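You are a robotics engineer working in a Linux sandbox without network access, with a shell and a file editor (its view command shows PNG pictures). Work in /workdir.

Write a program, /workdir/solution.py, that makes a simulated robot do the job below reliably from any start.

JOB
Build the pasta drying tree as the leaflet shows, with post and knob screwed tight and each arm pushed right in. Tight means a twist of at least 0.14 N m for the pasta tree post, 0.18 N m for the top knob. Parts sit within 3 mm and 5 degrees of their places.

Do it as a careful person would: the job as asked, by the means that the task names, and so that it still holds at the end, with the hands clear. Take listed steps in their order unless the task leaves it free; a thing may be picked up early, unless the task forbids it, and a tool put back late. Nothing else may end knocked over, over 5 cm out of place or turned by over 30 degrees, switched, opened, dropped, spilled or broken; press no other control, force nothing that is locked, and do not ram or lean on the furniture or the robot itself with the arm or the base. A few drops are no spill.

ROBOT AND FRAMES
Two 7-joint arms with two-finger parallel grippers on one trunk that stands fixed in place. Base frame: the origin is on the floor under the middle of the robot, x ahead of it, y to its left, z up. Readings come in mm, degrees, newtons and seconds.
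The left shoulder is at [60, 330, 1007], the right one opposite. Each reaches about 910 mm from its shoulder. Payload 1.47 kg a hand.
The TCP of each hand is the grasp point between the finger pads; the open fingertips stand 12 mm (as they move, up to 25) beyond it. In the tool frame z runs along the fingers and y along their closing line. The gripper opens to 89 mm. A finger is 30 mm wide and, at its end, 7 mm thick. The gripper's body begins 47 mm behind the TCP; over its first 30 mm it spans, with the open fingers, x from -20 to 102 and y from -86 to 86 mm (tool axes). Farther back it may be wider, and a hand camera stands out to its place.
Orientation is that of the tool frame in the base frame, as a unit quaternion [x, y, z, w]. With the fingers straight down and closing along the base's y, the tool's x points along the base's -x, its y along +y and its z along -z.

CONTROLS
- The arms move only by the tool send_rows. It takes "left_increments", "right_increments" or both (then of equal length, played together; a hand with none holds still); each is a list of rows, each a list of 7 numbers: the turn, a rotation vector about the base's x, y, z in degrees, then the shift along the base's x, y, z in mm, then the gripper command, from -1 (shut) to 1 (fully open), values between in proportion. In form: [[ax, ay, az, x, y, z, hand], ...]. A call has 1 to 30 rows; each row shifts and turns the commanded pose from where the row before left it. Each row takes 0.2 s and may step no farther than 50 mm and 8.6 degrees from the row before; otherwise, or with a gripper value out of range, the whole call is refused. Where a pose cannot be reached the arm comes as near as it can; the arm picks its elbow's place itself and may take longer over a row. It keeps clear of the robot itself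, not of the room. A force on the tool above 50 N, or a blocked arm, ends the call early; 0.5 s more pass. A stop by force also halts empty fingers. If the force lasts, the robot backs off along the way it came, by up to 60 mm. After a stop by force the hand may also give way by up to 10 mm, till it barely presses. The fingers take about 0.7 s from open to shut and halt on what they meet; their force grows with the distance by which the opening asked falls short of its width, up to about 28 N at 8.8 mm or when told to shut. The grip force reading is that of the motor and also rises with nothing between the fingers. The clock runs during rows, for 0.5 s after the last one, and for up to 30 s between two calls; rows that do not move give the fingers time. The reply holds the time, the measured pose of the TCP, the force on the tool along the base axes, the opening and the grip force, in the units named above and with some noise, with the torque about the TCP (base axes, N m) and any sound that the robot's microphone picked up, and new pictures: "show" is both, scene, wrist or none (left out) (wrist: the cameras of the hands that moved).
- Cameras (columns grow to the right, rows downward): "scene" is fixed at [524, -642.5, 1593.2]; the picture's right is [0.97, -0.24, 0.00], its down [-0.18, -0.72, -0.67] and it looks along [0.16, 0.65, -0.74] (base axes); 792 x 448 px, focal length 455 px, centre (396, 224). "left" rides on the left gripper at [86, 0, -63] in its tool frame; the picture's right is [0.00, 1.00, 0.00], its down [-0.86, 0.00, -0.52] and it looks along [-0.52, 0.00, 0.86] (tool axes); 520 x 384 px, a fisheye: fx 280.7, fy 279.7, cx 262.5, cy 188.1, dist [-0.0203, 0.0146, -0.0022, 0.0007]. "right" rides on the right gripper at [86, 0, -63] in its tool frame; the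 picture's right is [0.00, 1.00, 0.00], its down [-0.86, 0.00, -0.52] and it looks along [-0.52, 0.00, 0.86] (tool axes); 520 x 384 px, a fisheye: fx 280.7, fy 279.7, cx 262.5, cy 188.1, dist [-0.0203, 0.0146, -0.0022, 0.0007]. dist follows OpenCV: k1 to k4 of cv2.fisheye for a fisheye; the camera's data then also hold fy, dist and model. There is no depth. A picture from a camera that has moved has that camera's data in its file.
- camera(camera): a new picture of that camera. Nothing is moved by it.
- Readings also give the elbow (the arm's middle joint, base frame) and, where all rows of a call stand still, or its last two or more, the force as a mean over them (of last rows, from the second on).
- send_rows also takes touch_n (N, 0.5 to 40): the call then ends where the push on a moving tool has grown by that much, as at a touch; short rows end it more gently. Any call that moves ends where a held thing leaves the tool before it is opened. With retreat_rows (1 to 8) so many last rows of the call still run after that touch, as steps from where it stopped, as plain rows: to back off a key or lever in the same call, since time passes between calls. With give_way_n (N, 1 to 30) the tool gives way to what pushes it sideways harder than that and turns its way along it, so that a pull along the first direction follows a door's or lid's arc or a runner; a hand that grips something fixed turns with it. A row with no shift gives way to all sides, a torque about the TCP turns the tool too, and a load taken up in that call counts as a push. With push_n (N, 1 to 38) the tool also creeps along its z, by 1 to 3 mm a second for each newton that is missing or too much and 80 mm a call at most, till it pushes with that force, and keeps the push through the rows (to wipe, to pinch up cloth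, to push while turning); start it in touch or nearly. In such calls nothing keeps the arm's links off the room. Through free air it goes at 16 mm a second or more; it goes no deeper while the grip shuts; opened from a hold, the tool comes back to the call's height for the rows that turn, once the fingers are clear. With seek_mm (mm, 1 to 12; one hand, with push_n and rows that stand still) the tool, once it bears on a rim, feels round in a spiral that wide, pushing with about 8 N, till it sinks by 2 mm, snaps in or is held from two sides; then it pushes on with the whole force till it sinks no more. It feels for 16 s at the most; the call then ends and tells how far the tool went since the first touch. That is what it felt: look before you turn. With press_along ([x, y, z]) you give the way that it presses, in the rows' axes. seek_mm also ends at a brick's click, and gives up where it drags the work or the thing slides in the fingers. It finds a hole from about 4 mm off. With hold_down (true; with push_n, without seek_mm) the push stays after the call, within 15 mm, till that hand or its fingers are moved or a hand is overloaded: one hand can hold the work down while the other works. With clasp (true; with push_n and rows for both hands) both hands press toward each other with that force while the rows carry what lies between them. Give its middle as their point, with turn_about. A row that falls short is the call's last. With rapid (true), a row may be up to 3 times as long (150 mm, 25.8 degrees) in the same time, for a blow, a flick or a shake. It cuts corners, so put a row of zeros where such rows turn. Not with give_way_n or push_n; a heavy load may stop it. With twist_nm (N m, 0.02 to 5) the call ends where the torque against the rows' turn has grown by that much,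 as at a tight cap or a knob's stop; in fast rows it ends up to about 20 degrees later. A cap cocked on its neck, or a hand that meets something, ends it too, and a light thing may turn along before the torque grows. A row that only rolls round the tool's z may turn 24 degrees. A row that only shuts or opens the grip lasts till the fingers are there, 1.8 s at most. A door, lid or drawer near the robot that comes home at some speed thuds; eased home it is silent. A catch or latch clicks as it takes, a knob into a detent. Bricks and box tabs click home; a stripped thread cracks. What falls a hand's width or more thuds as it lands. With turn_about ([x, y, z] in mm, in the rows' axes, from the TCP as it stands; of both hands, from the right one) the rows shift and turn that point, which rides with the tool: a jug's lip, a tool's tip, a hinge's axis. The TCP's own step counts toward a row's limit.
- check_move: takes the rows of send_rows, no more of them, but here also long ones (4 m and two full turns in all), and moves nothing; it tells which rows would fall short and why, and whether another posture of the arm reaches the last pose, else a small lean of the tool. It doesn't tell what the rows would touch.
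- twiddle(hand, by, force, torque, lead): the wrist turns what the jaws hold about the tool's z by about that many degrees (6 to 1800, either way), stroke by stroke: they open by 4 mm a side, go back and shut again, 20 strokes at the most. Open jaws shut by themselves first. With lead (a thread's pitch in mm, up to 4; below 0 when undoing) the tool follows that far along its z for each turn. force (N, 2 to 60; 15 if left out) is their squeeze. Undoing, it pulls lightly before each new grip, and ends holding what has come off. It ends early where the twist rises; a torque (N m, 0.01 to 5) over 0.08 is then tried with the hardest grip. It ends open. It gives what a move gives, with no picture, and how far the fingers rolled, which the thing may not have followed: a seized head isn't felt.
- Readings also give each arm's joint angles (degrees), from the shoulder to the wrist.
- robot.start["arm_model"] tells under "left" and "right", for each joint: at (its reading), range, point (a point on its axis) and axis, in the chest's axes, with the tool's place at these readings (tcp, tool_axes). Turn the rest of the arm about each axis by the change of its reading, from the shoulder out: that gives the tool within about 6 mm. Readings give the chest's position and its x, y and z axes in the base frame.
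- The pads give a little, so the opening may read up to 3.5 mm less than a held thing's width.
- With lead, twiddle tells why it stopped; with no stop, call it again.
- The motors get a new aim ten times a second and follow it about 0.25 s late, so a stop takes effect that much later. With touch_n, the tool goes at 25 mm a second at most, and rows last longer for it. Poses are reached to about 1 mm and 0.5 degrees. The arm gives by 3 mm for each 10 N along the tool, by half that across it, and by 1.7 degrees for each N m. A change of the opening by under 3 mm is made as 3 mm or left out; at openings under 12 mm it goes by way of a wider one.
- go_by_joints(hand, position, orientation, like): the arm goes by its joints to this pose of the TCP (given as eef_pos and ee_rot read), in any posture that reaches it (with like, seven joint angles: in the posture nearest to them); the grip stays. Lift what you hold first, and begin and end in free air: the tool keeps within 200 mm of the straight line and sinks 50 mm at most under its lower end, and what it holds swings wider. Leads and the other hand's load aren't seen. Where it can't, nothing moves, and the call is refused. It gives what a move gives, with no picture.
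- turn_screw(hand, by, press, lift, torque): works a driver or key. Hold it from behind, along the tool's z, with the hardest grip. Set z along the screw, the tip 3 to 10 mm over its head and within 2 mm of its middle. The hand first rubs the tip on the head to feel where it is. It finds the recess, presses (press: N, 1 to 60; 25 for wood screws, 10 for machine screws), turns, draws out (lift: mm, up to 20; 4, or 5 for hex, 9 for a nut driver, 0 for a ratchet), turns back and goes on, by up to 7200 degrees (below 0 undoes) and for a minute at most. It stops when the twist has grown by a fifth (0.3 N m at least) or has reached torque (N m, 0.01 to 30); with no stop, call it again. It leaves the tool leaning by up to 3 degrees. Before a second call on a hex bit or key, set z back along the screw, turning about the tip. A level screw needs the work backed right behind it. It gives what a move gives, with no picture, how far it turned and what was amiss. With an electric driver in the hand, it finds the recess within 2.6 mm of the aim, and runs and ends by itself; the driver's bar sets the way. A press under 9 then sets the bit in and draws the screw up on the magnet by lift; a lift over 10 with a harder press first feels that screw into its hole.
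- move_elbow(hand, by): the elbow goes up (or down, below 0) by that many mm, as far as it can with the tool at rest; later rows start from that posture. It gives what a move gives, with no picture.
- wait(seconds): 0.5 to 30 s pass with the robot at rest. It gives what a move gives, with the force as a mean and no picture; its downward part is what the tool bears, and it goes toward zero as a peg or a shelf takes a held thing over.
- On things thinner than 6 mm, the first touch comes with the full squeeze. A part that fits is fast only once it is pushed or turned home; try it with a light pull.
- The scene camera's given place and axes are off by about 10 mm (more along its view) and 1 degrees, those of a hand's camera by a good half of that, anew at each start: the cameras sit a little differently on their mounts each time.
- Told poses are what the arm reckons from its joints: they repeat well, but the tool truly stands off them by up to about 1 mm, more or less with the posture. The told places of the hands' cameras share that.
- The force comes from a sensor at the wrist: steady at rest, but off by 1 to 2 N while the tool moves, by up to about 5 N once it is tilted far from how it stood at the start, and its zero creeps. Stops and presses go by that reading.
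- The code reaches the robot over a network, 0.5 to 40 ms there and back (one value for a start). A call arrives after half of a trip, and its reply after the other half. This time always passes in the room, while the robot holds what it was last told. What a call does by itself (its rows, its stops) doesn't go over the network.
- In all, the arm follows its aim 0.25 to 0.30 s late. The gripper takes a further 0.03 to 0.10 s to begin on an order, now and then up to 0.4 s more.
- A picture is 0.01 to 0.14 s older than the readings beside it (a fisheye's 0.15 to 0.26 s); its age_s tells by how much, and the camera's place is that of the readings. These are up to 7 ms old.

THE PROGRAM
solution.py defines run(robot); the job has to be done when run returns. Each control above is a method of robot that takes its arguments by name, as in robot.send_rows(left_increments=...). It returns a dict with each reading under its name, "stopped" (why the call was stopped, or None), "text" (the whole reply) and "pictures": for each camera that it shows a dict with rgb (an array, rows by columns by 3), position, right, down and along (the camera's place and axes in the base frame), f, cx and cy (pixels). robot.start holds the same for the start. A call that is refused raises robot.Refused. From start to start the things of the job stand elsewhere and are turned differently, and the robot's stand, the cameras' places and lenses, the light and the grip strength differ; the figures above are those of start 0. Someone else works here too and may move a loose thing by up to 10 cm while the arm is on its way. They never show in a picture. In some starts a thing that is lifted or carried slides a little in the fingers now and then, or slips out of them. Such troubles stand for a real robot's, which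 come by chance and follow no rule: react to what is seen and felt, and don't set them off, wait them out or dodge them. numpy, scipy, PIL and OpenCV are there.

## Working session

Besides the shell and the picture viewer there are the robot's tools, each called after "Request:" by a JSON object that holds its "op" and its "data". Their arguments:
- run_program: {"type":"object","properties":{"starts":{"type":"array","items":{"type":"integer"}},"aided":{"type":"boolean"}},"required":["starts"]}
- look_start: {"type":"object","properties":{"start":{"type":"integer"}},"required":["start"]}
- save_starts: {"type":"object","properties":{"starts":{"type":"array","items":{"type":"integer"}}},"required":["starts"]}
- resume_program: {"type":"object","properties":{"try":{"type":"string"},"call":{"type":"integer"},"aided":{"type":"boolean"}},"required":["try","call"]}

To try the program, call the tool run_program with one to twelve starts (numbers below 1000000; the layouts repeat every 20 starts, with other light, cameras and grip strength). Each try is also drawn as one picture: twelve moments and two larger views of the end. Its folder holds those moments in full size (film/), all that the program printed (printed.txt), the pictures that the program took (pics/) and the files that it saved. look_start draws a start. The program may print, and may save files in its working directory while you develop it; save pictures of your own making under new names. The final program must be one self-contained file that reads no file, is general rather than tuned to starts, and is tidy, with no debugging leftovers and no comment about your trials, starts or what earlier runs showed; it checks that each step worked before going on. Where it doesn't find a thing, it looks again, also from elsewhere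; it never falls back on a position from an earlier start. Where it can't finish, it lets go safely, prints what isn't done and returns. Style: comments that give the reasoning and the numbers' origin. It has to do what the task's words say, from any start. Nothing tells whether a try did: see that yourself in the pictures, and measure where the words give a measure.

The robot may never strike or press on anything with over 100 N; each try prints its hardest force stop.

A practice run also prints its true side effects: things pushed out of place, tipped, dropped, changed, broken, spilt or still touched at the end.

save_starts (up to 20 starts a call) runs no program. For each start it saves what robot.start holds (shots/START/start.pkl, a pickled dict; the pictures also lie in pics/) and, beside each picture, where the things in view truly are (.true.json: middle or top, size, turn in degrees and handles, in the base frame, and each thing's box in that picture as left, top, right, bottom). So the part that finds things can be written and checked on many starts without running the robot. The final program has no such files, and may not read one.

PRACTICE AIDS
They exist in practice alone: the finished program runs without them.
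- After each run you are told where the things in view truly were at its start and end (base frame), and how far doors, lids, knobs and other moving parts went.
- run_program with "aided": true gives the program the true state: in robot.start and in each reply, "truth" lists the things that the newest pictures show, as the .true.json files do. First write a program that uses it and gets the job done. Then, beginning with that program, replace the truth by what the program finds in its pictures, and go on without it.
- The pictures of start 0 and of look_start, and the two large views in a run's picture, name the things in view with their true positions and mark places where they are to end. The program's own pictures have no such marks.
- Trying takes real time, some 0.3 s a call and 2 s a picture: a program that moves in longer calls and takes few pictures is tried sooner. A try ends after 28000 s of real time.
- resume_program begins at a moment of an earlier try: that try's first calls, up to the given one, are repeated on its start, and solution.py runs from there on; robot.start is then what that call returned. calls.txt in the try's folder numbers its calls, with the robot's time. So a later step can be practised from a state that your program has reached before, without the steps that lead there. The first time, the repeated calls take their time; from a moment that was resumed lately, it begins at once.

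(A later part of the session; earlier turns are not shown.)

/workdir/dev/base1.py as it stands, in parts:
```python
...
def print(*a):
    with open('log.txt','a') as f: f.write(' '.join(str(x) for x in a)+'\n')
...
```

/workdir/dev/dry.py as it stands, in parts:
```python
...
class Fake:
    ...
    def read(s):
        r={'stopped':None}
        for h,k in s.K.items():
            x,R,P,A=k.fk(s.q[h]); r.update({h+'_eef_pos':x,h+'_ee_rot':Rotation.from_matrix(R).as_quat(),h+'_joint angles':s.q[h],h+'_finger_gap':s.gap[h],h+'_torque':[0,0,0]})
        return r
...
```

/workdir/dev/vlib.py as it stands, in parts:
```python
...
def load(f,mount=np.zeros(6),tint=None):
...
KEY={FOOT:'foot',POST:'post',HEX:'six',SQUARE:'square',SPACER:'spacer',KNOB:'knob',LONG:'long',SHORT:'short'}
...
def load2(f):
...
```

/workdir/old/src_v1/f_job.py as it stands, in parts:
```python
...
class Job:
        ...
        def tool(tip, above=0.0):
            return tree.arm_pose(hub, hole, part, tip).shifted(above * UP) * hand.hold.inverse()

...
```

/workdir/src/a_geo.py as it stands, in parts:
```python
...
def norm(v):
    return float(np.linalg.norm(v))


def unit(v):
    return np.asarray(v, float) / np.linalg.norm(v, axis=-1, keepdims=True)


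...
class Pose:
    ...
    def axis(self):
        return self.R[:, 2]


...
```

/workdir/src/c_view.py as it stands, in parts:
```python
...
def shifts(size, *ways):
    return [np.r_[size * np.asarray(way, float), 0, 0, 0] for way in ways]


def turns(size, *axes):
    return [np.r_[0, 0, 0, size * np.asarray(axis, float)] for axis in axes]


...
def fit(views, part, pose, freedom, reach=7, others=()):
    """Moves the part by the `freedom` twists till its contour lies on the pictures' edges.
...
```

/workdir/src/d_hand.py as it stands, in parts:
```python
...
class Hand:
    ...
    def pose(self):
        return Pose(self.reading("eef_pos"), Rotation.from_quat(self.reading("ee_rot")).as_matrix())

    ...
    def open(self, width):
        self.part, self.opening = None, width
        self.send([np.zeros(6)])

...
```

```bash
cd /workdir && grep " long " /tmp/t6.txt | cut -c5-150 | awk '{printf "%s\n",$0}' | sed 's/  */ /g' | head -80
```

```text
start0/064_insert long true 1.7 a0 0.41 s 0.82 ends [2.21 4.05 9.81] mid [-3.94 0.52 0.81] ang -3.5
start0/069_insert long true 0.3 a0 0.84 s 0.97 ends [ 2.18 5.1 11.84] mid [-4.92 0.06 -1.34] ang -4.1
start0/074_insert long true 0.4 a0 0.71 s 0.95 ends [8.35 2.52 3.57] mid [ 2.43 0.26 -0.62] ang 3.6
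start0/079_insert long true 0.4 a0 0.98 s 0.98 ends [6.37 2.82 0.9 ] mid [ 2.79 0.02 -0.39] ang 2.2
start0/084_insert long true 1.1 a0 0.94 s 0.98 ends [3.58 1.23 2.17] mid [ 0.76 -0.42 -0.86] ang 1.6
start0/089_insert long true 1.1 a0 0.96 s 0.99 ends [5.48 1.87 1.82] mid [ 1.84 -0.15 -0.24] ang 2.2
start1/064_insert long true 0.5 a0 0.92 s 0.93 ends [1.81 2.33 6.44] mid [-2.32 -0.18 -0.03] ang -2.5
start1/069_insert long true 1.0 a0 0.32 s 0.94 ends [ 6.01 5.32 15.24] mid [-4.64 -0.78 -2.48] ang -6.2
start1/074_insert long true 0.3 a0 0.38 s 0.98 ends [10.84 4.1 2.82] mid [ 4.04 0.66 -0.05] ang 4.1
start1/079_insert long true 0.6 a0 0.81 s 0.87 ends [2.79 1.06 1.85] mid [ 0.52 0.5 -0.78] ang 1.3
start1/084_insert long true 0.7 a0 0.83 s 0.98 ends [1.27 0.88 2.51] mid [-0.65 -0.09 -0.59] ang 1.1
start1/090_insert long true 1.1 a0 0.60 s 0.95 ends [1.42 0.35 1.89] mid [-0.24 -0.25 -0.03] ang 1.0
start10/064_insert long true 1.3 a0 0.82 s 1.00 ends [1.9 2.93 7.64] mid [-2.88 0.4 -0.33] ang -2.9
start10/069_insert long true 1.1 a0 0.91 s 0.92 ends [ 1.44 5.77 12.96] mid [-5.76 -0.21 -0.31] ang -4.3
start10/074_insert long true 0.8 a0 0.78 s 0.96 ends [1.34 0.24 1.7 ] mid [-0.18 -0.15 -0.08] ang 0.9
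start10/079_insert long true 1.5 a0 0.95 s 0.97 ends [4.66 2.54 0.58] mid [ 2.49 -0.27 0.41] ang 1.3
start10/084_insert long true 0.4 a0 0.99 s 0.99 ends [4.07 2.45 0.88] mid [-2.41 0.12 -0.39] ang -1.0
start10/089_insert long true 1.2 a0 0.86 s 0.98 ends [5.07 2.36 0.65] mid [ 2.3 -0.09 0.52] ang 1.6
start11/062_insert long true 0.6 a0 0.56 s 0.64 ends [1.07 1.44 3.73] mid [-1.37 0.18 0.41] ang -1.4
start11/067_insert long true 0.6 a0 0.71 s 0.94 ends [2.69 2.37 6.21] mid [-1.85 -0.32 -1.45] ang -2.5
start11/072_insert long true 0.9 a0 0.38 s 0.95 ends [0.76 0.76 1.67] mid [-0.53 0.53 0.16] ang 0.6
start11/079_insert long true 0.3 a0 0.90 s 0.90 ends [8.99 3.76 1.62] mid [-3.7 0.09 0.62] ang -3.2
start11/084_insert long true 0.8 a0 0.57 s 0.99 ends [7.18 4.35 1.56] mid [-4.32 -0.35 0.37] ang -1.7
start11/089_insert long true 0.9 a0 0.87 s 0.98 ends [3.98 2.8 1.63] mid [-2.76 -0.26 -0.34] ang -0.7
start17/063_insert long true 13.8 a0 0.15 s 0.46 ends [17.93 20.23 56.93] mid [20.21 -0.87 0.57] ang 22.5
start17/069_insert long true 0.6 a0 0.99 s 0.84 ends [10.64 3.68 15.05] mid [ 2.45 -0.05 2.75] ang 7.5
start17/074_insert long true 1.4 a0 0.96 s 1.00 ends [2.22 2.03 5.84] mid [-1.84 0.12 -0.84] ang -2.4
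start17/079_insert long true 2.0 a0 0.06 s 0.88 ends [1.61 1.34 1.34] mid [-0.31 0.93 0.9 ] ang -0.4
start17/084_insert long true 0.5 a0 0.76 s 0.86 ends [4.35 2.91 1.71] mid [2.55 0.29 1.38] ang 0.9
start17/089_insert long true 1.2 a0 0.97 s 0.98 ends [1.86 1.53 1.22] mid [1.27 0.13 0.84] ang 0.2
start18/064_insert long true 2.0 a0 0.81 s 0.99 ends [0.9 0.69 1.99] mid [-0.57 -0.21 0.33] ang -0.8
start18/069_insert long true 2.2 a0 0.89 s 0.96 ends [14.72 12.93 35.51] mid [-9.96 -0.17 -8.24] ang -14.5
start18/074_insert long true 1.3 a0 0.80 s 0.91 ends [9.72 3.65 3.22] mid [ 3.41 0.42 -1.24] ang 3.8
start18/079_insert long true 1.6 a0 0.92 s 0.95 ends [2.77 0.97 2.65] mid [ 0.08 0.3 -0.92] ang 1.5
start18/084_insert long true 2.3 a0 0.96 s 1.00 ends [3.15 2.63 2.12] mid [-2.53 0.32 -0.66] ang -0.3
start18/089_insert long true 1.7 a0 0.98 s 0.98 ends [2.78 2.26 1.75] mid [-2.18 -0.05 -0.59] ang -0.3
start19/064_insert long true 1.5 a0 0.82 s 0.90 ends [0.67 1.11 2.63] mid [-1.04 0.14 0.36] ang -0.9
start19/069_insert long true 12.5 a0 0.10 s 0.95 ends [ 5.82 10.6 26.8 ] mid [10.54 -1.04 -0.41] ang 9.8
start19/075_insert long true 1.7 a0 0.53 s 0.95 ends [4.87 3.21 9.78] mid [-2.49 -0.63 -1.92] ang -4.2
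start19/080_insert long true 0.5 a0 0.54 s 0.90 ends [15.55 5.83 4.87] mid [ 5.57 0.62 -1.58] ang 6.0
start19/088_insert long true 1.5 a0 0.82 s 0.90 ends [9.08 3.26 3.3 ] mid [ 3.02 -0.38 -1.16] ang 3.6
start19/093_insert long true 12.6 a0 0.14 s 1.00 ends [26.85 12.76 2.33] mid [12.72 0.74 -0.66] ang 8.5
start34/064_insert long true 1.0 a0 0.43 s 0.82 ends [8.84 8.01 7.22] mid [-6.68 1.32 4.23] ang 0.6
start34/069_insert long true 0.7 a0 0.87 s 0.88 ends [0.5 0.91 1.34] mid [ 0.86 0.06 -0.27] ang 0.3
start34/074_insert long true 1.3 a0 0.57 s 0.98 ends [2.91 0.4 2.42] mid [ 0.25 -0.3 0.1 ] ang 1.6
start34/079_insert long true 2.0 a0 0.69 s 0.97 ends [1.7 1.13 1.08] mid [-0.49 0. 1.02] ang -0.5
start34/084_insert long true 1.2 a0 1.00 s 0.99 ends [1.08 0.63 1.57] mid [-0.27 -0.23 -0.53] ang 0.7
start34/089_insert long true 0.8 a0 0.65 s 0.99 ends [1.65 1.39 1.12] mid [ 1.38 0.06 -0.17] ang 0.2
start35/064_insert long true 3.9 a0 0.95 s 0.96 ends [2.05 2.84 7.68] mid [ 2.81 0.09 -0.38] ang 2.9
start35/069_insert long true 0.6 a0 0.95 s 0.95 ends [1.47 3.1 7.5 ] mid [-3.05 -0.42 -0.38] ang -2.7
start35/074_insert long true 0.8 a0 0.84 s 0.95 ends [1.05 1.65 2.3 ] mid [-1.54 0.06 -0.6 ] ang 0.4
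start35/079_insert long true 0.3 a0 1.00 s 0.99 ends [1.09 0.7 1.21] mid [-0.07 0.25 -0.65] ang 0.6
start35/084_insert long true 0.6 a0 0.98 s 0.98 ends [2.56 1.21 2.43] mid [ 0.09 -0.01 -1.21] ang 1.3
start35/089_insert long true 1.1 a0 0.56 s 0.97 ends [4.34 2.46 2.11] mid [ 1.54 0.41 -1.87] ang 1.4
start5/061_insert long true 0.9 a0 0.82 s 0.88 ends [1.69 1.07 2.41] mid [0.42 0.49 0.86] ang 1.1
start5/066_insert long true 0.3 a0 0.78 s 0.91 ends [ 3.37 6.63 16.43] mid [-6.53 -0.42 -1.08] ang -5.9
start5/071_insert long true 0.3 a0 0.39 s 0.97 ends [1.96 1.21 1.99] mid [-0.01 0.64 -1.03] ang 0.9
start5/076_insert long true 0.8 a0 0.91 s 0.95 ends [10.56 3.9 3.42] mid [ 3.71 -0.24 -1.18] ang 4.1
start5/081_insert long true 0.8 a0 0.98 s 0.98 ends [1.11 1.34 2.18] mid [-0.8 0.29 -1.03] ang 0.7
start5/086_insert long true 0.4 a0 0.95 s 0.93 ends [8.64 2.89 3.78] mid [ 2.55 0.15 -1.34] ang 3.6
start6/065_insert long true 0.3 a0 0.53 s 0.98 ends [4.07 5.1 6.25] mid [-4.24 0.37 2.81] ang -0.8
start6/070_insert long true 0.8 a0 0.94 s 0.95 ends [1.72 2.74 6.97] mid [-2.65 0.13 -0.65] ang -2.6
start6/075_insert long true 1.4 a0 0.74 s 0.99 ends [3.03 0.66 1.85] mid [ 0.6 -0.23 -0.15] ang 1.5
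start6/080_insert long true 1.2 a0 0.92 s 0.93 ends [1.47 0.17 1.17] mid [ 0.15 0.07 -0.03] ang 0.8
start6/085_insert long true 2.3 a0 0.54 s 0.99 ends [1.29 0.93 2.81] mid [-0.79 -0.44 0.22] ang 1.2
start6/090_insert long true 1.1 a0 1.00 s 1.00 ends [3.76 2.26 0.77] mid [-2.25 0.07 -0.16] ang -0.9
start9/077_insert long true 1.4 a0 0.63 s 0.96 ends [1.38 0.72 1.93] mid [-0.3 0.5 0.43] ang -0.9
start9/082_insert long true 1.0 a0 0.85 s 0.91 ends [0.49 4.66 9.53] mid [-4.64 0.41 -0.01] ang -2.9
start9/087_insert long true 0.3 a0 0.69 s 0.93 ends [3.49 0.97 3.3 ] mid [ 0.12 -0.17 -0.95] ang 2.0
start9/092_insert long true 1.1 a0 0.62 s 0.95 ends [8.38 3.1 2.74] mid [ 2.92 -0.58 -0.84] ang 3.3
start9/097_insert long true 0.7 a0 0.85 s 1.00 ends [2.03 2.39 2.81] mid [-1.68 -0.37 -1.65] ang 0.3
start9/102_insert long true 0.9 a0 0.97 s 0.98 ends [2.25 0.82 1.84] mid [ 0.23 -0.21 -0.76] ang 1.1
```

```bash
cd /workdir && cat > dev/t7.py <<'EOF'
# held arm: apparent drop (from the width) and apparent end position
exec(open('dev/vlib.py').read())
from multiprocessing import Pool
def one(f):
    d=pickle.load(open(f,'rb'))
    if not d['held']: return None
    v=load2(f); part,pose=v.load[0]; tool=v.tool
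    x=min([x for x in v.truth if KEY[part] in x['name']],key=lambda x:norm(pose.p-x['centre']),default=None)
    ax=pose.axis*np.sign(pose.axis@tool.R[:,0]); down=np.cross(ax,tool.R[:,1]); down*=np.sign(down@tool.axis)
    end=pose.p+ax*part.length/2; ray=unit(end-v.eye.p)
    fr=shifts(5,ax,ray,tool.R[:,1])+turns(1,down)
    p,s=fit([v],part,pose,fr,7)
    c=np.linalg.lstsq(np.column_stack([ax,ray,tool.R[:,1]]),p.p-pose.p,rcond=None)[0]
    t=(x['centre']-pose.p) if x else np.zeros(3)
    return f[5:-4],KEY[part],t@ax,t@down,s,c[0],c[1]
fs=sorted(glob.glob('runs/03[47]_start*/*_insert.pkl'))
with Pool(2) as P: R=[r for r in P.map(one,fs) if r]
A=np.array([r[2:] for r in R]); ok=np.hypot(A[:,0],A[:,1])<3
print(len(A),'sd',A[ok].std(0),'mean',A[ok].mean(0))
for r in R:
    if abs(r[5])>2 or abs(r[6])>5 or np.hypot(r[2],r[3])>3 or r[4]<0.75: print('%-28s %-5s true ax %5.1f down %5.1f  s %.2f  axial %5.1f ray %5.1f'%r)
EOF
python dev/t7.py
```

```text
112 sd [0.68 0.58 0.06 0.62 2.85] mean [ 0.37  0.14  0.94  0.02 -1.04]
037_start0/100_insert        short true ax   0.0 down   0.8  s 0.82  axial  -0.8 ray -12.0
037_start11/062_insert       long  true ax   0.6 down   0.2  s 0.66  axial  -0.8 ray -19.6
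037_start17/063_insert       long  true ax   0.6 down  13.8  s 0.80  axial   1.1 ray  -9.4
037_start17/069_insert       long  true ax   0.3 down   0.5  s 0.70  axial   0.1 ray -10.9
037_start19/069_insert       long  true ax   0.6 down  12.5  s 0.96  axial   0.9 ray  -1.1
037_start19/093_insert       long  true ax   1.1 down  12.5  s 1.00  axial  -1.5 ray   3.4
037_start34/064_insert       long  true ax   0.7 down   0.5  s 0.75  axial  -0.7 ray  -8.2
037_start35/064_insert       long  true ax   0.8 down   3.8  s 0.95  axial   0.9 ray  -0.5
```

```bash
cd /workdir && cp -r src old/src_v6 && cat /tmp/ed.py && cat dev/ov.sh dev/st.sh dev/tl.sh dev/res.py && dev/ov.sh 037_start9 037_start11 | cut -c1-400
```

```text
import re
def sub(path, old, new):
    s=open(path).read(); assert s.count(old)==1,(path,old,s.count(old)); open(path,'w').write(s.replace(old,new))
def cut(path, start, end, new):
    s=open(path).read(); assert s.count(start)==1,(start,s.count(start)); i=s.index(start); j=len(s) if end is None else s.index(end,i); open(path,'w').write(s[:i]+new+s[j:])
E='/workdir/src/e_tree.py'; F='/workdir/src/f_job.py'; D='/workdir/src/d_hand.py'; C='/workdir/src/c_view.py'
#!/bin/sh
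# ov.sh run... : steps and setbacks, short
for r in "$@"; do echo "-- $r"; grep -E "STEP|SETBACK|END|Error" /workdir/runs/$r/log.txt | sed 's/== STEP //; s/ t [0-9.]*$//; s/ call /@/; s/SETBACK /!!/; s/six-sided hub/hex/; s/square hub/sq/; s/add_arm left hex/L/; s/add_arm right sq/S/; s/thread //' | tr '\n' ';' | cut -c1-1500; echo; done
#!/bin/sh
# st.sh run step-number : the log of one step
awk -v n=$2 '/== STEP/{c++} c==n' /workdir/runs/$1/log.txt
#!/bin/sh
# tl.sh run lines : the end of a log, short
grep -vE "take.move" /workdir/runs/$1/log.txt | tail -$2 | sed 's/stopped in row/row/; s/ (.* hand): the force on the tool changed/ touch/' | cut -c1-${3:-160}
# res.py run look-number experiment.py : dev build that resumes with the program's state at that look (or state call number: sNNN)
import sys,glob,pickle,subprocess
run,n,exp=sys.argv[1:4]
S=sorted(glob.glob(f'runs/{run}/state_*.pk'))
if n[0]=='s':
    d=pickle.load(open(f'runs/{run}/state_%04d.pk'%int(n[1:]),'rb')); d['held']=None
else:
    d=pickle.load(open(S[0],'rb')); l=pickle.load(open(glob.glob(f'runs/{run}/{n}_*.pkl')[0],'rb'))
    d.update(l['tree']); d['held']=l['held'] and (l['side'],*l['held']); d['n']=int(n)
    d['mounts']=[(m,t,0 if l['held'] and l['side']==h else l['last'][h+'_finger_gap']) for (m,t,o),h in zip(d['mounts'],('left','right'))]
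    print([x.strip() for x in open(f'runs/{run}/log.txt') if x.startswith('LOOK '+n)])
open('/tmp/exp.py','w').write('STATE=%r\n'%pickle.dumps(d)+open(exp).read())
subprocess.run(['dev/mk.sh','dev','/tmp/exp.py'])
-- 037_start9
get_ready@0;set_post@41;screw post@78;!!the post isn't tight and right down;screw post@375;place_tree@491;hex@512;spacer@541;sq@582;knob@615;align_hubs@651;screw knob@651;!!the tree isn't where it was;screw knob@884;place_tree@943;L@960;L@1005;L@1049;L@1090;L@1140;L@1188;S@1237;S@1284;S@1326;S@1372;END cpu 29.07 calls 1419;

-- 037_start11
get_ready@0;set_post@41;screw post@77;place_tree@286;hex@307;spacer@345;sq@380;knob@409;align_hubs@443;screw knob@443;place_tree@692;L@692;L@736;L@779;L@853;L@894;L@934;S@975;S@1020;S@1098;S@1144;END cpu 23.24 calls 1187;
```

```bash
cd /workdir && dev/st.sh 037_start9 3 | grep -E "STOP|LOOK|TRUE|locate|height|SETBACK|posture" | sed 's/stopped in row/row/' | cut -c1-175
```

```text
LOOK 016_turn_till_stiff t119 call 84
   TRUE foot [716  64 761] y-102 t0; post [716  64 903] y-108 t0;
   locate True by [-0.9 -0.4] 0.0 err [ 0.3 -0.3] False s 0.99
   stroke.<genexpr> l t132 [ 716.6   63.  1002.9] az-25.0 F [0.6 2.5 0.2] Tz-0.03 g15.7 J 3 27 22 88 -13 35 4 STOP row 4 (left hand): the torque grew by the amount 
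LOOK 017_turn_till_stiff t136 call 99
   TRUE foot [716  64 761] y-102 t0; post [716  64 903] y-171 t0;
   locate True by [0.1 0. ] 0.0 err [ 0.3 -0.3] False s 0.89
   stroke.<genexpr> l t143 [ 715.9   63.7 1003.1] az-1.9 F [0.8 1.6 0.9] Tz-0.11 g16.0 J 17 27 9 85 -23 41 36 STOP row 5 (left hand): the torque grew by the amount 
   stroke.<genexpr> l t153 [ 715.8   63.7 1003.1] az-37.2 F [0.5 0.1 0.3] Tz-0.01 g16.0 J -1 28 27 87 -6 37 -13 STOP row 5 (left hand): the torque grew by the amount 
LOOK 018_turn_till_stiff t171 call 126
   TRUE foot [716  64 761] y-102 t0; post [716  64 902] y-47 t0;
   locate True by [-0.4 -0.2] 0.0 err [-0.1 -0.4] False s 0.90
   stroke.<genexpr> l t180 [ 715.7   63.9 1002.9] az-37.6 F [ 0.5 -0.3  0.1] Tz0.01 g16.0 J -1 28 27 87 -6 37 -14 STOP row 5 (left hand): the torque grew by the amount 
   stroke.<genexpr> l t191 [ 715.9   64.1 1003.2] az-32.0 F [ 0.1  0.  -0.2] Tz0.00 g16.0 J 2 27 23 88 -7 35 -6 STOP row 5 (left hand): the torque grew by the amount 
LOOK 019_turn_till_stiff t212 call 157
   TRUE foot [716  64 761] y-102 t0; post [716  64 901] y49 t0;
   locate True by [0.1 0.2] 0.0 err [ 0.  -0.2] False s 0.88
   stroke.<genexpr> l t219 [ 715.5   63.6 1003.1] az-2.0 F [1.2 1.4 0.6] Tz-0.12 g15.7 J 20 26 4 86 -21 40 35 STOP row 5 (left hand): the torque grew by the amount 
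   stroke.<genexpr> l t231 [ 716.2   63.5 1003. ] az-34.9 F [ 0.7 -0.2  0.2] Tz0.02 g16.0 J 2 27 22 87 -4 37 -12 STOP row 5 (left hand): the torque grew by the amount 
   stroke.<genexpr> l t243 [ 715.3   63.9 1003.1] az2.6 F [0.8 1.2 0.6] Tz-0.13 g15.7 J 23 27 2 84 -21 42 40 STOP row 5 (left hand): the torque grew by the amount 
LOOK 020_turn_till_stiff t248 call 186
   TRUE foot [716  64 761] y-102 t0; post [716  64 901] y-99 t0;
   locate True by [-0.1 -0. ] 0.0 err [-0.1 -0.2] False s 0.85
   stroke.<genexpr> l t254 [ 715.4   63.8 1002.6] az-1.8 F [1.  1.1 0.7] Tz-0.10 g16.0 J 21 26 3 85 -19 40 34 STOP row 5 (left hand): the torque grew by the amount 
   posture [ -7 -20  -5 129   7  40 -16] [ 18  36 -36 118 -18 -55  30] [ 739.8  399.7 1000.2] dt 2.70 None
LOOK 021_turn_till_stiff t268 call 199
   TRUE foot [716  64 761] y-102 t0; post [716  64 900] y-139 t0;
   locate True by [ 0.8 -0.1] 0.0 err [ 0.6 -0.3] False s 0.85
   stroke.<genexpr> l t280 [716.4  64.1 884.3] az-16.1 F [ 1.1  2.5 -1.7] Tz-0.30 g25.6 J 44 50 -25 111 7 -50 17 STOP row 15 (left hand): the torque grew by the amount
LOOK 022_turn_till_stiff t286 call 213
   TRUE foot [716  64 761] y-102 t0; post [716  64 900] y-153 t0;
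   locate True by [-0.7  0.3] 0.0 err [-0.1 -0. ] False s 0.66
   stroke.<genexpr> l t299 [716.   64.3 884.9] az-17.1 F [ 1.1  3.7 -1.8] Tz-0.31 g25.2 J 36 49 -14 110 8 -52 8 STOP row 16 (left hand): the torque grew by the amount
   stroke.<genexpr> l t310 [716.1  64.1 885.2] az-16.6 F [ 0.9  2.6 -1.9] Tz-0.26 g25.2 J 36 48 -14 110 8 -52 8 STOP row 16 (left hand): the torque grew by the amount
   stroke.<genexpr> l t321 [715.8  64.2 885.1] az-16.1 F [ 0.8  2.6 -2.1] Tz-0.31 g25.6 J 37 48 -14 110 9 -52 7 STOP row 15 (left hand): the torque grew by the amount
LOOK 023_turn_till_stiff t327 call 240
   TRUE foot [716  64 761] y-102 t0; post [716  64 900] y164 t0;
   locate True by [-0.3 -0.3] 0.0 err [-0.4 -0.3] False s 0.66
   stroke.<genexpr> l t337 [716.1  63.8 884.9] az-16.9 F [ 0.5  3.7 -2.1] Tz-0.28 g25.2 J 36 49 -14 110 8 -52 7 STOP row 16 (left hand): the torque grew by the amount
   stroke.<genexpr> l t349 [715.   64.3 884.5] az-16.2 F [ 0.3  2.2 -1.6] Tz-0.32 g25.2 J 36 49 -14 110 9 -52 7 STOP row 15 (left hand): the torque grew by the amount
   stroke.<genexpr> l t362 [715.2  64.  884.9] az-15.8 F [ 1.2  2.3 -1.6] Tz-0.31 g25.6 J 37 48 -14 110 10 -51 6 STOP row 15 (left hand): the torque grew by the amount
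LOOK 024_turn_till_stiff t367 call 269
   TRUE foot [716  64 761] y-102 t0; post [716  64 900] y121 t0;
   locate True by [-0.1 -0.2] 0.0 err [-0.5 -0.5] False s 0.74
   stroke.<genexpr> l t378 [715.   64.4 884.5] az-16.6 F [ 0.9  2.3 -1.7] Tz-0.28 g25.2 J 36 48 -13 110 8 -52 7 STOP row 16 (left hand): the torque grew by the amount
   stroke.<genexpr> l t392 [715.1  64.2 885.5] az-17.2 F [ 0.9  2.5 -2. ] Tz-0.29 g25.6 J 35 48 -13 110 7 -52 7 STOP row 18 (left hand): the torque grew by the amount
   stroke.<genexpr> l t405 [715.2  64.2 884.4] az-17.5 F [ 1.5  2.1 -1.9] Tz-0.32 g25.6 J 35 48 -13 110 7 -52 7 STOP row 17 (left hand): the torque grew by the amount
LOOK 025_turn_till_stiff t409 call 300
   TRUE foot [716  64 761] y-102 t0; post [716  64 900] y76 t0;
   locate True by [0.2 0. ] 0.0 err [-0.3 -0.5] False s 0.69
   stroke.<genexpr> l t420 [715.6  64.  885.5] az-14.6 F [ 0.5  3.6 -2.3] Tz-0.34 g25.2 J 37 48 -14 110 13 -51 5 STOP row 14 (left hand): the torque grew by the amount
   stroke.<genexpr> l t433 [716.   63.8 885.3] az-16.7 F [ 1.4  3.4 -2.1] Tz-0.30 g25.6 J 36 48 -13 110 9 -52 7 STOP row 16 (left hand): the torque grew by the amount
   stroke.<genexpr> l t443 [715.8  63.8 885.7] az-13.3 F [ 0.6  2.6 -2.1] Tz-0.34 g25.2 J 39 49 -14 110 16 -51 4 STOP row 12 (left hand): the torque grew by the amount
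LOOK 026_turn_till_stiff t447 call 327
   TRUE foot [716  64 761] y-102 t0; post [716  64 900] y37 t0;
   locate True by [ 0.1 -0.1] 0.0 err [-0.1 -0.6] False s 0.62
   stroke.<genexpr> l t459 [716.3  63.7 884.5] az-16.4 F [ 1.3  2.1 -1.9] Tz-0.28 g25.2 J 36 48 -13 110 9 -52 6 STOP row 16 (left hand): the torque grew by the amount
   stroke.<genexpr> l t474 [716.   63.6 885.1] az-17.0 F [ 1.   2.5 -2.1] Tz-0.30 g25.6 J 35 48 -13 110 8 -51 7 STOP row 16 (left hand): the torque grew by the amount
   stroke.<genexpr> l t487 [715.4  64.  885.3] az-19.1 F [ 1.   2.8 -2.4] Tz-0.29 g25.2 J 33 48 -12 111 4 -52 8 STOP row 19 (left hand): the torque grew by the amount
LOOK 027_turn_till_stiff t491 call 356
   TRUE foot [716  64 761] y-103 t0; post [716  64 900] y-9 t0;
   locate True by [ 0.1 -0.1] 0.0 err [ 0.  -0.7] False s 0.64
   stroke.<genexpr> l t504 [715.7  63.8 885.3] az-15.8 F [ 1.   4.3 -2.2] Tz-0.35 g25.2 J 36 49 -13 110 11 -52 6 STOP row 16 (left hand): the torque grew by the amount
   stroke.<genexpr> l t515 [716.1  63.5 885. ] az-13.3 F [ 1.1  2.7 -1.7] Tz-0.37 g25.6 J 38 49 -14 109 16 -51 4 STOP row 13 (left hand): the torque grew by the amount
SETBACK the post isn't tight and right down
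   posture [  7  33 -22 118 -16 -53  20] [-15 -20   2 129  11  40 -19] [ 539.3  419.7 1084.8] dt 2.60 None
```

```bash
cd /workdir && dev/st.sh 037_start9 11 | grep -E "STOP|LOOK|TRUE|locate|height|SETBACK|posture" | sed 's/stopped in row/row/' | cut -c1-200 | tail -22;  dev/st.sh 037_start9 11 | tail -22 | cut -c1-180
```

```text
LOOK 060_turn_till_stiff t1039 call 763
   TRUE foot [654  40 761] y-102 t0; six- [654  40 931] y-60 t0; squa [ 655   39 1002] y-89 t0; spac [655  39 967] y-71 t0; post [654  40 898] y-100 t0; top  [ 654   40 1035] y-180 t0;
   locate True by [-0.   0.1] -0.0 err [ 0.8 -0.7] 0.5 s 0.72
LOOK 061_turn_till_stiff t1087 call 799
   TRUE foot [654  40 761] y-102 t0; six- [654  40 931] y-60 t0; squa [ 655   39 1002] y-89 t0; spac [655  39 967] y-71 t0; post [654  40 898] y-100 t0; top  [ 654   40 1034] y-179 t0;
   locate True by [0. 0.] -0.1 err [ 0.8 -0.7] 0.4 s 0.75
LOOK 062_turn_till_stiff t1132 call 832
   TRUE foot [654  40 761] y-102 t0; six- [654  40 931] y-60 t0; squa [ 655   39 1002] y-89 t0; spac [655  39 967] y-71 t0; post [654  40 898] y-100 t0; top  [ 654   40 1033] y-179 t0;
   locate True by [ 0.2 -0.3] 0.0 err [ 1.1 -1. ] 0.4 s 0.75
   stroke.<genexpr> l t1157 [ 654.7   39.2 1048.4] az-85.7 F [ 0.1 -2.   0.2] Tz-0.10 g33.1 J 0 34 32 65 0 73 -60 STOP row 5 (left hand): the torque grew by the amount 
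   stroke.<genexpr> l t1169 [ 654.2   38.9 1048.9] az25.0 F [-1.4  1.8  0.6] Tz-0.12 g34.0 J 27 29 5 68 -20 72 62 STOP row 3 (left hand): the torque grew by the amount 
LOOK 063_turn_till_stiff t1182 call 866
   TRUE foot [654  39 761] y-102 t0; six- [654  39 931] y-63 t0; squa [ 654   39 1002] y-93 t0; spac [654  39 967] y-74 t0; post [654  39 898] y-103 t0; top  [ 654   39 1032] y-67 t0;
   locate True by [-1.  -0.2] 0.0 err [ 0.1 -0.2] 3.4 s 0.69
   stroke.<genexpr> l t1192 [ 653.8   38.7 1047.1] az-15.3 F [ 0.1  0.  -0.2] Tz-0.13 g33.7 J 18 31 14 63 -10 75 15 STOP row 11 (left hand): the torque grew by the amount
LOOK 064_turn_till_stiff t1197 call 878
   TRUE foot [654  39 761] y-102 t0; six- [654  39 931] y-67 t0; squa [ 654   39 1002] y-97 t0; spac [654  39 967] y-79 t0; post [654  39 898] y-108 t0; top  [ 654   39 1032] y-77 t0;
   locate False by [0. 0.] 0.0 err [ 0.1 -0.2] 7.4 s 0.47
SETBACK the tree isn't where it was
LOOK 065_find_tree t1207 call 884
   TRUE foot [654  39 761] y-102 t0; six- [654  39 931] y-67 t0; squa [ 654   39 1002] y-97 t0; spac [654  39 967] y-79 t0; post [654  39 898] y-108 t0; top  [ 654   39 1032] y-77 t0;
   locate True by [2.8 0.6] -7.8 err [ 0.8 -0. ] -0.4 s 0.75
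LOOK 063_turn_till_stiff t1182 call 866
   TRUE foot [654  39 761] y-102 t0; six- [654  39 931] y-63 t0; squa [ 654   39 1002] y-93 t0; spac [654  39 967] y-74 t0; post [654  39 898] y-103 t0; top  [ 654   39 1032] y-67 
   locate True by [-1.  -0.2] 0.0 err [ 0.1 -0.2] 3.4 s 0.69
   turn_till_stiff.move l t1184 [ 654.2   38.5 1047.7] az-26.3 F [ 0.3 -0.3  0. ] Tz0.02 g57.2 J 15 31 16 64 -9 75 4 
   turn_till_stiff.move l t1185 [ 654.    39.1 1046.2] az-6.0 F [ 0.4 -0.2 -0.4] Tz0.02 g57.2 J 19 31 12 63 -10 75 25 
   turn_till_stiff.move l t1186 [ 653.8   39.  1046.9] az-6.1 F [ 0.5 -0.1 -0.3] Tz0.01 g56.9 J 19 32 12 62 -10 76 25 
   stroke.shut_on l t1187 [ 653.8   38.8 1047.2] az-6.1 F [ 0.5 -0.3 -0.3] Tz0.01 g33.7 J 19 32 12 62 -10 76 25 
   stroke. l t1188 [ 653.8   38.8 1047.2] az-6.1 F [0.1 0.  3.3] Tz0.02 g33.7 J 19 32 12 62 -10 76 25 
   stroke.<genexpr> l t1192 [ 653.8   38.7 1047.1] az-15.3 F [ 0.1  0.  -0.2] Tz-0.13 g33.7 J 18 31 14 63 -10 75 15 STOP stopped in row 11 (left hand): the torque grew by the amoun
   stroke. l t1193 [ 653.8   38.6 1047.1] az-15.2 F [ 0.3  0.1 -5.1] Tz-0.09 g33.7 J 18 31 14 63 -10 75 15 
   stroke.open l t1195 [ 654.1   38.6 1047.4] az-15.2 F [ 0.5 -0.3 -0.2] Tz0.01 g46.8 J 18 32 14 63 -10 76 15 
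   turn_till_stiff.move l t1196 [ 654.1   39.4 1049.4] az-25.9 F [ 0.4  0.2 -0.2] Tz0.00 g46.8 J 15 31 16 64 -9 75 4 
LOOK 064_turn_till_stiff t1197 call 878
   TRUE foot [654  39 761] y-102 t0; six- [654  39 931] y-67 t0; squa [ 654   39 1002] y-97 t0; spac [654  39 967] y-79 t0; post [654  39 898] y-108 t0; top  [ 654   39 1032] y-77 
   locate False by [0. 0.] 0.0 err [ 0.1 -0.2] 7.4 s 0.47
SETBACK the tree isn't where it was
   back_off.shift l t1199 [ 644.7   43.2 1108.7] az-25.8 F [ 0.2 -0.3 -0.2] Tz0.02 g46.8 J 17 32 16 52 -9 85 4 
   park.move l t1202 [ 539.2  420.4 1084.7] az-0.3 F [ 0.8  1.1 -0.2] Tz-0.06 g46.8 J -6 -20 -5 129 7 40 -16 
   find_tree.move r t1205 [ 559.5   -0.5 1115.7] az-0.0 F [0.  1.  0.8] Tz-0.09 g52.7 J 14 5 26 96 -26 56 50 
LOOK 065_find_tree t1207 call 884
   TRUE foot [654  39 761] y-102 t0; six- [654  39 931] y-67 t0; squa [ 654   39 1002] y-97 t0; spac [654  39 967] y-79 t0; post [654  39 898] y-108 t0; top  [ 654   39 1032] y-77 
   locate True by [2.8 0.6] -7.8 err [ 0.8 -0. ] -0.4 s 0.75
```

```bash
cd /workdir && dev/st.sh 037_start9 3 | sed -n '/LOOK 019/,/LOOK 022/p' | sed 's/stopped in row/row/' | cut -c1-135; echo; dev/st.sh 037_start9 4 | grep -E "stroke|LOOK|TRUE|height" | tail -48| sed 's/stopped in row/row/' | cut -c1-135
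```

```text
LOOK 019_turn_till_stiff t212 call 157
   TRUE foot [716  64 761] y-102 t0; post [716  64 901] y49 t0;
   locate True by [0.1 0.2] 0.0 err [ 0.  -0.2] False s 0.88
   turn_till_stiff.move l t214 [ 716.7   63.5 1002.6] az37.9 F [0.7 2.9 0.1] Tz-0.11 g30.1 J 33 40 -6 60 -25 68 74 
   turn_till_stiff.move l t215 [ 715.8   63.5 1003.1] az37.9 F [ 0.7  2.9 -0.4] Tz-0.12 g30.1 J 34 40 -6 61 -25 68 74 
   stroke.shut_on l t216 [ 715.9   63.5 1003. ] az37.9 F [ 0.8  2.6 -0.3] Tz-0.11 g15.7 J 34 40 -6 61 -25 68 74 
   stroke. l t217 [ 715.9   63.4 1003. ] az37.9 F [0.2 3.1 3.2] Tz-0.13 g15.7 J 34 40 -6 61 -25 68 74 
   stroke.<genexpr> l t219 [ 715.5   63.6 1003.1] az-2.0 F [1.2 1.4 0.6] Tz-0.12 g15.7 J 20 26 4 86 -21 40 35 STOP row 5 (left hand): t
   stroke. l t220 [ 715.6   63.6 1003.1] az-2.0 F [ 1.2  1.1 -4.5] Tz-0.10 g15.7 J 20 26 4 85 -21 40 35 
   stroke.open l t221 [ 715.8   63.5 1003.2] az-2.0 F [ 0.6  1.5 -0.3] Tz-0.10 g29.5 J 20 27 4 85 -21 40 35 
   turn_till_stiff.move l t223 [ 714.9   64.1 1005.8] az37.9 F [ 0.8  2.7 -0.3] Tz-0.11 g29.5 J 34 39 -6 61 -25 68 74 
   turn_till_stiff.move l t224 [ 716.9   63.4 1003.1] az37.9 F [ 0.7  2.7 -0.3] Tz-0.10 g29.5 J 34 40 -6 60 -25 68 74 
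   turn_till_stiff.move l t225 [ 715.5   64.  1002.7] az37.9 F [ 0.6  2.9 -0.3] Tz-0.12 g29.5 J 34 40 -6 61 -25 68 74 
   turn_till_stiff.move l t226 [ 715.5   64.  1002.7] az37.9 F [ 0.5  2.7 -0.2] Tz-0.12 g29.5 J 34 40 -6 61 -25 68 74 
   stroke.shut_on l t227 [ 716.3   64.2 1002.7] az38.4 F [ 2.6  2.2 -0.2] Tz-0.13 g16.0 J 34 40 -6 60 -25 68 75 
   stroke. l t228 [ 716.4   64.1 1002.7] az38.4 F [0.9 2.8 3.5] Tz-0.13 g16.0 J 34 40 -6 60 -25 68 75 
   stroke.<genexpr> l t229 [ 716.4   63.7 1002.9] az-1.7 F [0.3 1.6 2.5] Tz-0.08 g16.0 J 20 27 4 84 -20 41 35 
   stroke.<genexpr> l t231 [ 716.2   63.5 1003. ] az-34.9 F [ 0.7 -0.2  0.2] Tz0.02 g16.0 J 2 27 22 87 -4 37 -12 STOP row 5 (left hand)
   stroke. l t232 [ 716.2   63.4 1003. ] az-34.8 F [ 0.8 -0.3 -4.6] Tz0.03 g16.0 J 2 27 22 87 -4 37 -12 
   stroke.open l t233 [ 716.4   63.3 1003.1] az-34.8 F [ 0.5 -0.2 -0.4] Tz0.01 g30.1 J 3 27 22 87 -4 37 -12 
   turn_till_stiff.move l t236 [ 715.6   63.2 1005.6] az37.8 F [ 0.6  2.7 -0.3] Tz-0.11 g30.1 J 34 40 -7 60 -24 69 74 
   turn_till_stiff.move l t237 [ 716.8   63.8 1003.8] az37.7 F [ 0.4  2.8 -0.3] Tz-0.13 g30.1 J 34 40 -7 60 -24 68 74 
   turn_till_stiff.move l t238 [ 716.5   63.5 1002.4] az38.3 F [ 0.6  2.8 -0.3] Tz-0.11 g30.1 J 34 41 -7 59 -24 69 74 
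   turn_till_stiff.move l t239 [ 715.1   64.1 1003. ] az37.8 F [ 0.4  2.8 -0.2] Tz-0.13 g30.1 J 34 39 -7 62 -24 67 74 
   stroke.shut_on l t240 [ 715.4   63.8 1003.1] az37.8 F [ 1.7  1.8 -0.2] Tz-0.14 g15.7 J 34 39 -7 62 -24 67 74 
   stroke. l t241 [ 715.4   63.8 1003.1] az37.8 F [0.6 2.6 3.3] Tz-0.16 g15.7 J 34 39 -7 62 -24 67 74 
   stroke.<genexpr> l t243 [ 715.3   63.9 1003.1] az2.6 F [0.8 1.2 0.6] Tz-0.13 g15.7 J 23 27 2 84 -21 42 40 STOP row 5 (left hand): th
   stroke. l t244 [ 715.3   64.  1003.2] az2.6 F [ 1.1  0.8 -4.2] Tz-0.13 g15.7 J 23 27 2 84 -21 42 40 
   stroke.open l t245 [ 715.5   63.9 1003.4] az2.6 F [ 0.6  1.6 -0.3] Tz-0.09 g29.5 J 23 27 2 84 -21 42 40 
   turn_till_stiff.move l t247 [ 715.8   64.  1005.5] az-22.4 F [ 0.4  0.7 -0.5] Tz-0.04 g29.5 J 10 26 14 88 -9 36 5 
LOOK 020_turn_till_stiff t248 call 186
   TRUE foot [716  64 761] y-102 t0; post [716  64 901] y-99 t0;
   locate True by [-0.1 -0. ] 0.0 err [-0.1 -0.2] False s 0.85
   turn_till_stiff.move l t250 [ 715.6   63.8 1002.6] az37.9 F [ 0.5  2.8 -0.1] Tz-0.12 g29.5 J 34 40 -7 61 -23 68 74 
   stroke.shut_on l t251 [ 715.7   63.6 1002.5] az37.9 F [0.9 2.4 0. ] Tz-0.11 g16.0 J 34 40 -7 61 -23 68 74 
   stroke. l t252 [ 715.7   63.6 1002.5] az37.9 F [0.3 2.7 3.5] Tz-0.12 g16.0 J 34 40 -7 61 -23 68 74 
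   stroke.<genexpr> l t254 [ 715.4   63.8 1002.6] az-1.8 F [1.  1.1 0.7] Tz-0.10 g16.0 J 21 26 3 85 -19 40 34 STOP row 5 (left hand): t
   stroke. l t255 [ 715.4   63.8 1002.6] az-1.8 F [ 0.8  1.  -4.5] Tz-0.11 g16.0 J 21 27 3 85 -19 40 34 
   stroke.open l t256 [ 715.7   63.7 1002.8] az-1.8 F [ 0.6  1.4 -0.2] Tz-0.09 g30.1 J 21 27 3 85 -19 40 34 
   turn_till_stiff.move l t259 [ 651.5   90.9 1049.9] az-22.1 F [ 0.3  0.1 -0.2] Tz-0.01 g30.1 J 7 10 15 102 -4 37 2 
   rise.move l t260 [ 651.8   91.  1085.9] az-22.1 F [ 0.6  0.5 -0.2] Tz-0.05 g30.1 J 7 9 15 98 -3 42 2 
   park.move l t262 [ 540.2  420.3 1085. ] az0.0 F [0.6 1.3 0.2] Tz-0.08 g30.1 J -7 -20 -5 129 7 40 -16 
   posture [ -7 -20  -5 129   7  40 -16] [ 18  36 -36 118 -18 -55  30] [ 739.8  399.7 1000.2] dt 2.70 None
   turn_till_stiff.move l t267 [651.   90.6 929.9] az-22.2 F [ 0.9  1.8 -2. ] Tz-0.25 g50.0 J 44 36 -27 129 -4 -58 17 
LOOK 021_turn_till_stiff t268 call 199
   TRUE foot [716  64 761] y-102 t0; post [716  64 900] y-139 t0;
   locate True by [ 0.8 -0.1] 0.0 err [ 0.6 -0.3] False s 0.85
   turn_till_stiff.move l t270 [716.8  63.5 885.1] az-21.9 F [ 0.7  1.7 -1.9] Tz-0.24 g50.0 J 39 50 -23 110 -2 -53 19 
   turn_till_stiff.move l t271 [716.3  63.7 884.9] az-2.5 F [ 0.8  3.7 -1.7] Tz-0.50 g50.0 J 58 55 -31 106 37 -41 7 
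   turn_till_stiff.move l t272 [716.4  64.4 885. ] az-1.9 F [ 1.1  3.5 -1.9] Tz-0.48 g50.0 J 58 56 -31 105 39 -42 7 
   turn_till_stiff.move l t273 [717.1  63.1 885.4] az-1.9 F [ 1.1  3.6 -2. ] Tz-0.50 g50.0 J 58 56 -31 105 39 -42 7 
   turn_till_stiff.move l t274 [716.4  64.4 884.2] az-1.9 F [ 1.2  3.5 -1.9] Tz-0.47 g50.0 J 58 55 -31 105 38 -41 7 
   stroke.shut_on l t275 [716.4  64.4 884.2] az-2.0 F [ 1.1  3.3 -1.9] Tz-0.44 g25.6 J 58 55 -31 105 38 -41 7 
   stroke. l t276 [716.5  64.4 884.2] az-1.9 F [-0.2  3.7  2.2] Tz-0.44 g25.6 J 58 55 -31 105 38 -41 7 
   stroke.<genexpr> l t280 [716.4  64.1 884.3] az-16.1 F [ 1.1  2.5 -1.7] Tz-0.30 g25.6 J 44 50 -25 111 7 -50 17 STOP row 15 (left hand
   stroke. l t281 [716.4  64.1 884.3] az-16.1 F [ 1.8  2.  -7.6] Tz-0.31 g25.6 J 44 50 -25 111 7 -50 17 
   stroke.open l t282 [716.5  64.1 884.5] az-16.1 F [ 0.9  2.2 -2.1] Tz-0.31 g40.0 J 44 50 -25 111 7 -50 17 
   turn_till_stiff.move l t284 [716.8  63.6 887.7] az-22.1 F [ 0.8  1.5 -2. ] Tz-0.22 g40.0 J 39 50 -23 110 -3 -53 19 
   elbow [ 39.8  50.2 -23.8 110.6  -3.5 -53.4  19.7] [ 32.4  48.1 -13.6 110.8  -1.7 -53.1  10.8] [-0.1 -0.5  0.5] time: 285.4 left_eef_
LOOK 022_turn_till_stiff t286 call 213

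   stroke.open l t566 [ 716.8   63.  1003.2] az-2.0 F [ 0.8  1.2 -0.3] Tz-0.08 g30.1 J 17 27 9 84 -24 41 36 
   stroke.shut_on l t572 [ 716.8   63.3 1003. ] az37.9 F [-0.5  3.5 -0.2] Tz-0.07 g16.0 J 31 40 -2 60 -28 69 75 
   stroke. l t573 [ 716.6   63.4 1003. ] az37.9 F [0.1 3.3 3.3] Tz-0.09 g16.0 J 31 40 -2 60 -28 69 75 
   stroke.<genexpr> l t575 [ 716.6   63.2 1003.1] az-2.2 F [-0.9  2.3  3.6] Tz-0.06 g16.0 J 17 27 9 85 -23 41 36 
   stroke.<genexpr> l t577 [ 716.5   63.4 1003.1] az-39.6 F [ 0.6 -0.1  0.2] Tz-0.01 g16.0 J -2 29 28 86 -5 38 -16 STOP row 5 (left han
   stroke. l t578 [ 716.4   63.3 1003.1] az-39.6 F [ 1.2 -0.2 -5.1] Tz-0.02 g16.0 J -2 29 28 86 -5 38 -16 
   stroke.open l t579 [ 716.6   63.2 1003.3] az-39.6 F [ 0.5 -0.5 -0.5] Tz0.02 g30.1 J -2 29 28 86 -5 38 -16 
LOOK 030_turn_till_stiff t581 call 421
   TRUE foot [716  64 761] y-103 t0; post [716  64 899] y13 t0;
   stroke.shut_on l t587 [ 716.4   63.  1003.7] az37.7 F [ 0.   3.1 -0.4] Tz-0.09 g16.0 J 32 40 -3 60 -27 69 75 
   stroke. l t588 [ 716.3   63.1 1003.7] az37.8 F [-0.1  3.1  3. ] Tz-0.09 g16.0 J 32 40 -3 60 -27 69 75 
   stroke.<genexpr> l t590 [ 716.    63.3 1003.8] az-2.3 F [-0.1  1.7  3. ] Tz-0.05 g16.0 J 18 27 7 85 -22 41 35 
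   stroke.<genexpr> l t591 [ 716.3   63.6 1003.7] az-42.0 F [-0.4 -0.1  2.5] Tz0.04 g16.0 J -2 29 28 85 -3 39 -20 
   stroke.<genexpr> l t593 [ 716.1   63.8 1003.6] az-64.9 F [ 0.5 -1.6 -0.8] Tz-0.06 g16.0 J -9 37 37 75 0 51 -47 STOP row 4 (left hand
   stroke. l t594 [ 716.1   63.8 1003.6] az-64.9 F [ 0.9 -1.6 -5.7] Tz-0.05 g16.0 J -9 37 37 76 0 51 -47 
   stroke.open l t595 [ 716.3   63.8 1003.8] az-64.9 F [ 0.3 -1.6 -0.9] Tz0.04 g30.1 J -9 37 37 75 0 51 -47 
   stroke.shut_on l t603 [ 715.9   63.5 1002.8] az37.9 F [ 1.3  2.2 -0.3] Tz-0.06 g16.0 J 33 40 -4 61 -26 68 75 
   stroke. l t603 [ 716.    63.5 1002.7] az37.9 F [0.6 2.4 2.9] Tz-0.06 g16.0 J 33 40 -4 61 -26 68 75 
   stroke.<genexpr> l t604 [ 717.4   64.7 1002.8] az23.2 F [2.1 2.2 0.9] Tz-0.12 g16.0 J 29 33 -1 73 -27 56 63 STOP row 3 (left hand): 
   stroke. l t605 [ 717.1   64.6 1002.9] az23.3 F [ 3.5  2.4 -2.8] Tz-0.09 g16.0 J 29 33 -1 73 -27 55 63 
   stroke.open l t606 [ 716.6   64.1 1005.5] az23.3 F [ 0.7  2.4 -0.3] Tz-0.13 g30.1 J 29 33 -1 73 -27 56 63 
   stroke.shut_on l t608 [ 716.5   63.8 1002.8] az37.8 F [-0.5  3.5 -0.2] Tz-0.08 g16.0 J 33 40 -4 60 -25 69 74 
   stroke. l t609 [ 716.4   63.9 1002.8] az37.8 F [0.2 3.  2.3] Tz-0.07 g16.0 J 33 40 -4 60 -25 69 74 
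   stroke.<genexpr> l t610 [ 716.2   64.1 1002.8] az32.0 F [-2.9  3.2  0.8] Tz-0.16 g15.7 J 31 37 -3 66 -26 63 70 STOP row 3 (left hand
   stroke. l t611 [ 716.5   64.2 1002.9] az32.0 F [-0.5  2.3 -4.6] Tz-0.13 g15.7 J 31 37 -3 66 -26 64 70 
   stroke.open l t613 [ 716.3   64.2 1003. ] az32.0 F [ 0.9  2.5 -0.3] Tz-0.10 g30.1 J 31 37 -3 66 -26 63 70 
LOOK 031_turn_till_stiff t625 call 454
   TRUE foot [716  65 761] y-102 t0; post [716  65 898] y-94 t0;
   stroke.shut_on l t632 [716.8  64.9 885. ] az-2.1 F [ 1.   5.2 -1.9] Tz-0.45 g25.6 J 58 55 -31 105 38 -41 7 
   stroke. l t632 [716.9  64.9 885. ] az-2.1 F [-1.6  6.5  2.3] Tz-0.48 g25.6 J 58 55 -31 105 38 -41 7 
   stroke.<genexpr> l t634 [716.8  64.9 885. ] az-3.8 F [ 1.5  4.7 -2. ] Tz-0.42 g25.6 J 56 54 -30 107 34 -43 8 STOP row 3 (left hand):
   stroke. l t634 [716.8  64.9 885. ] az-3.8 F [ 2.3  3.7 -7.8] Tz-0.41 g25.6 J 56 54 -30 107 34 -43 8 
   stroke.open l t636 [716.9  64.8 885.3] az-3.8 F [ 1.2  3.2 -2.1] Tz-0.44 g40.0 J 56 54 -30 107 34 -43 8 
LOOK 032_turn_till_stiff t639 call 467
   TRUE foot [716  65 761] y-102 t0; post [716  65 898] y-96 t0;
   stroke.shut_on l t644 [716.2  65.  885.3] az-1.9 F [ 1.1  4.5 -2. ] Tz-0.44 g25.6 J 50 52 -19 104 40 -46 -3 
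   stroke. l t645 [716.   65.  885.1] az-2.0 F [0.  4.4 2. ] Tz-0.42 g25.6 J 50 52 -19 104 40 -46 -3 
   stroke.<genexpr> l t647 [716.   64.9 885.1] az-4.8 F [ 1.3  4.1 -1.8] Tz-0.45 g25.6 J 47 51 -18 106 34 -47 0 STOP row 4 (left hand):
   stroke. l t648 [716.   64.9 885.1] az-4.8 F [ 2.3  3.3 -7.8] Tz-0.45 g25.6 J 47 51 -18 106 34 -47 0 
   stroke.open l t649 [716.1  64.9 885.3] az-4.8 F [ 1.2  3.1 -2. ] Tz-0.43 g40.0 J 47 51 -18 106 34 -47 0 
   stroke.shut_on l t654 [716.5  64.9 885. ] az-1.6 F [ 1.2  5.7 -2.1] Tz-0.46 g25.2 J 50 53 -20 103 41 -46 -3 
   stroke. l t655 [716.5  64.9 885. ] az-1.7 F [2.  5.7 1.7] Tz-0.46 g25.2 J 50 53 -20 103 41 -46 -3 
   stroke.<genexpr> l t656 [716.6  64.9 885. ] az-3.2 F [ 1.1  5.  -1.8] Tz-0.49 g25.2 J 48 52 -19 104 37 -47 -1 STOP row 3 (left hand)
   stroke. l t657 [716.5  64.9 885. ] az-3.3 F [ 1.5  4.  -7.7] Tz-0.44 g25.2 J 48 52 -19 104 37 -47 -1 
   stroke.open l t658 [716.4  64.7 885.4] az-3.2 F [ 1.2  3.3 -2.1] Tz-0.44 g40.0 J 49 52 -19 104 38 -47 -1 
LOOK 033_inspect t669 call 491
   TRUE foot [716  64 761] y-102 t0; post [716  64 898] y-100 t0;
   height post 897.16 true 898.00 hub yaw err
```

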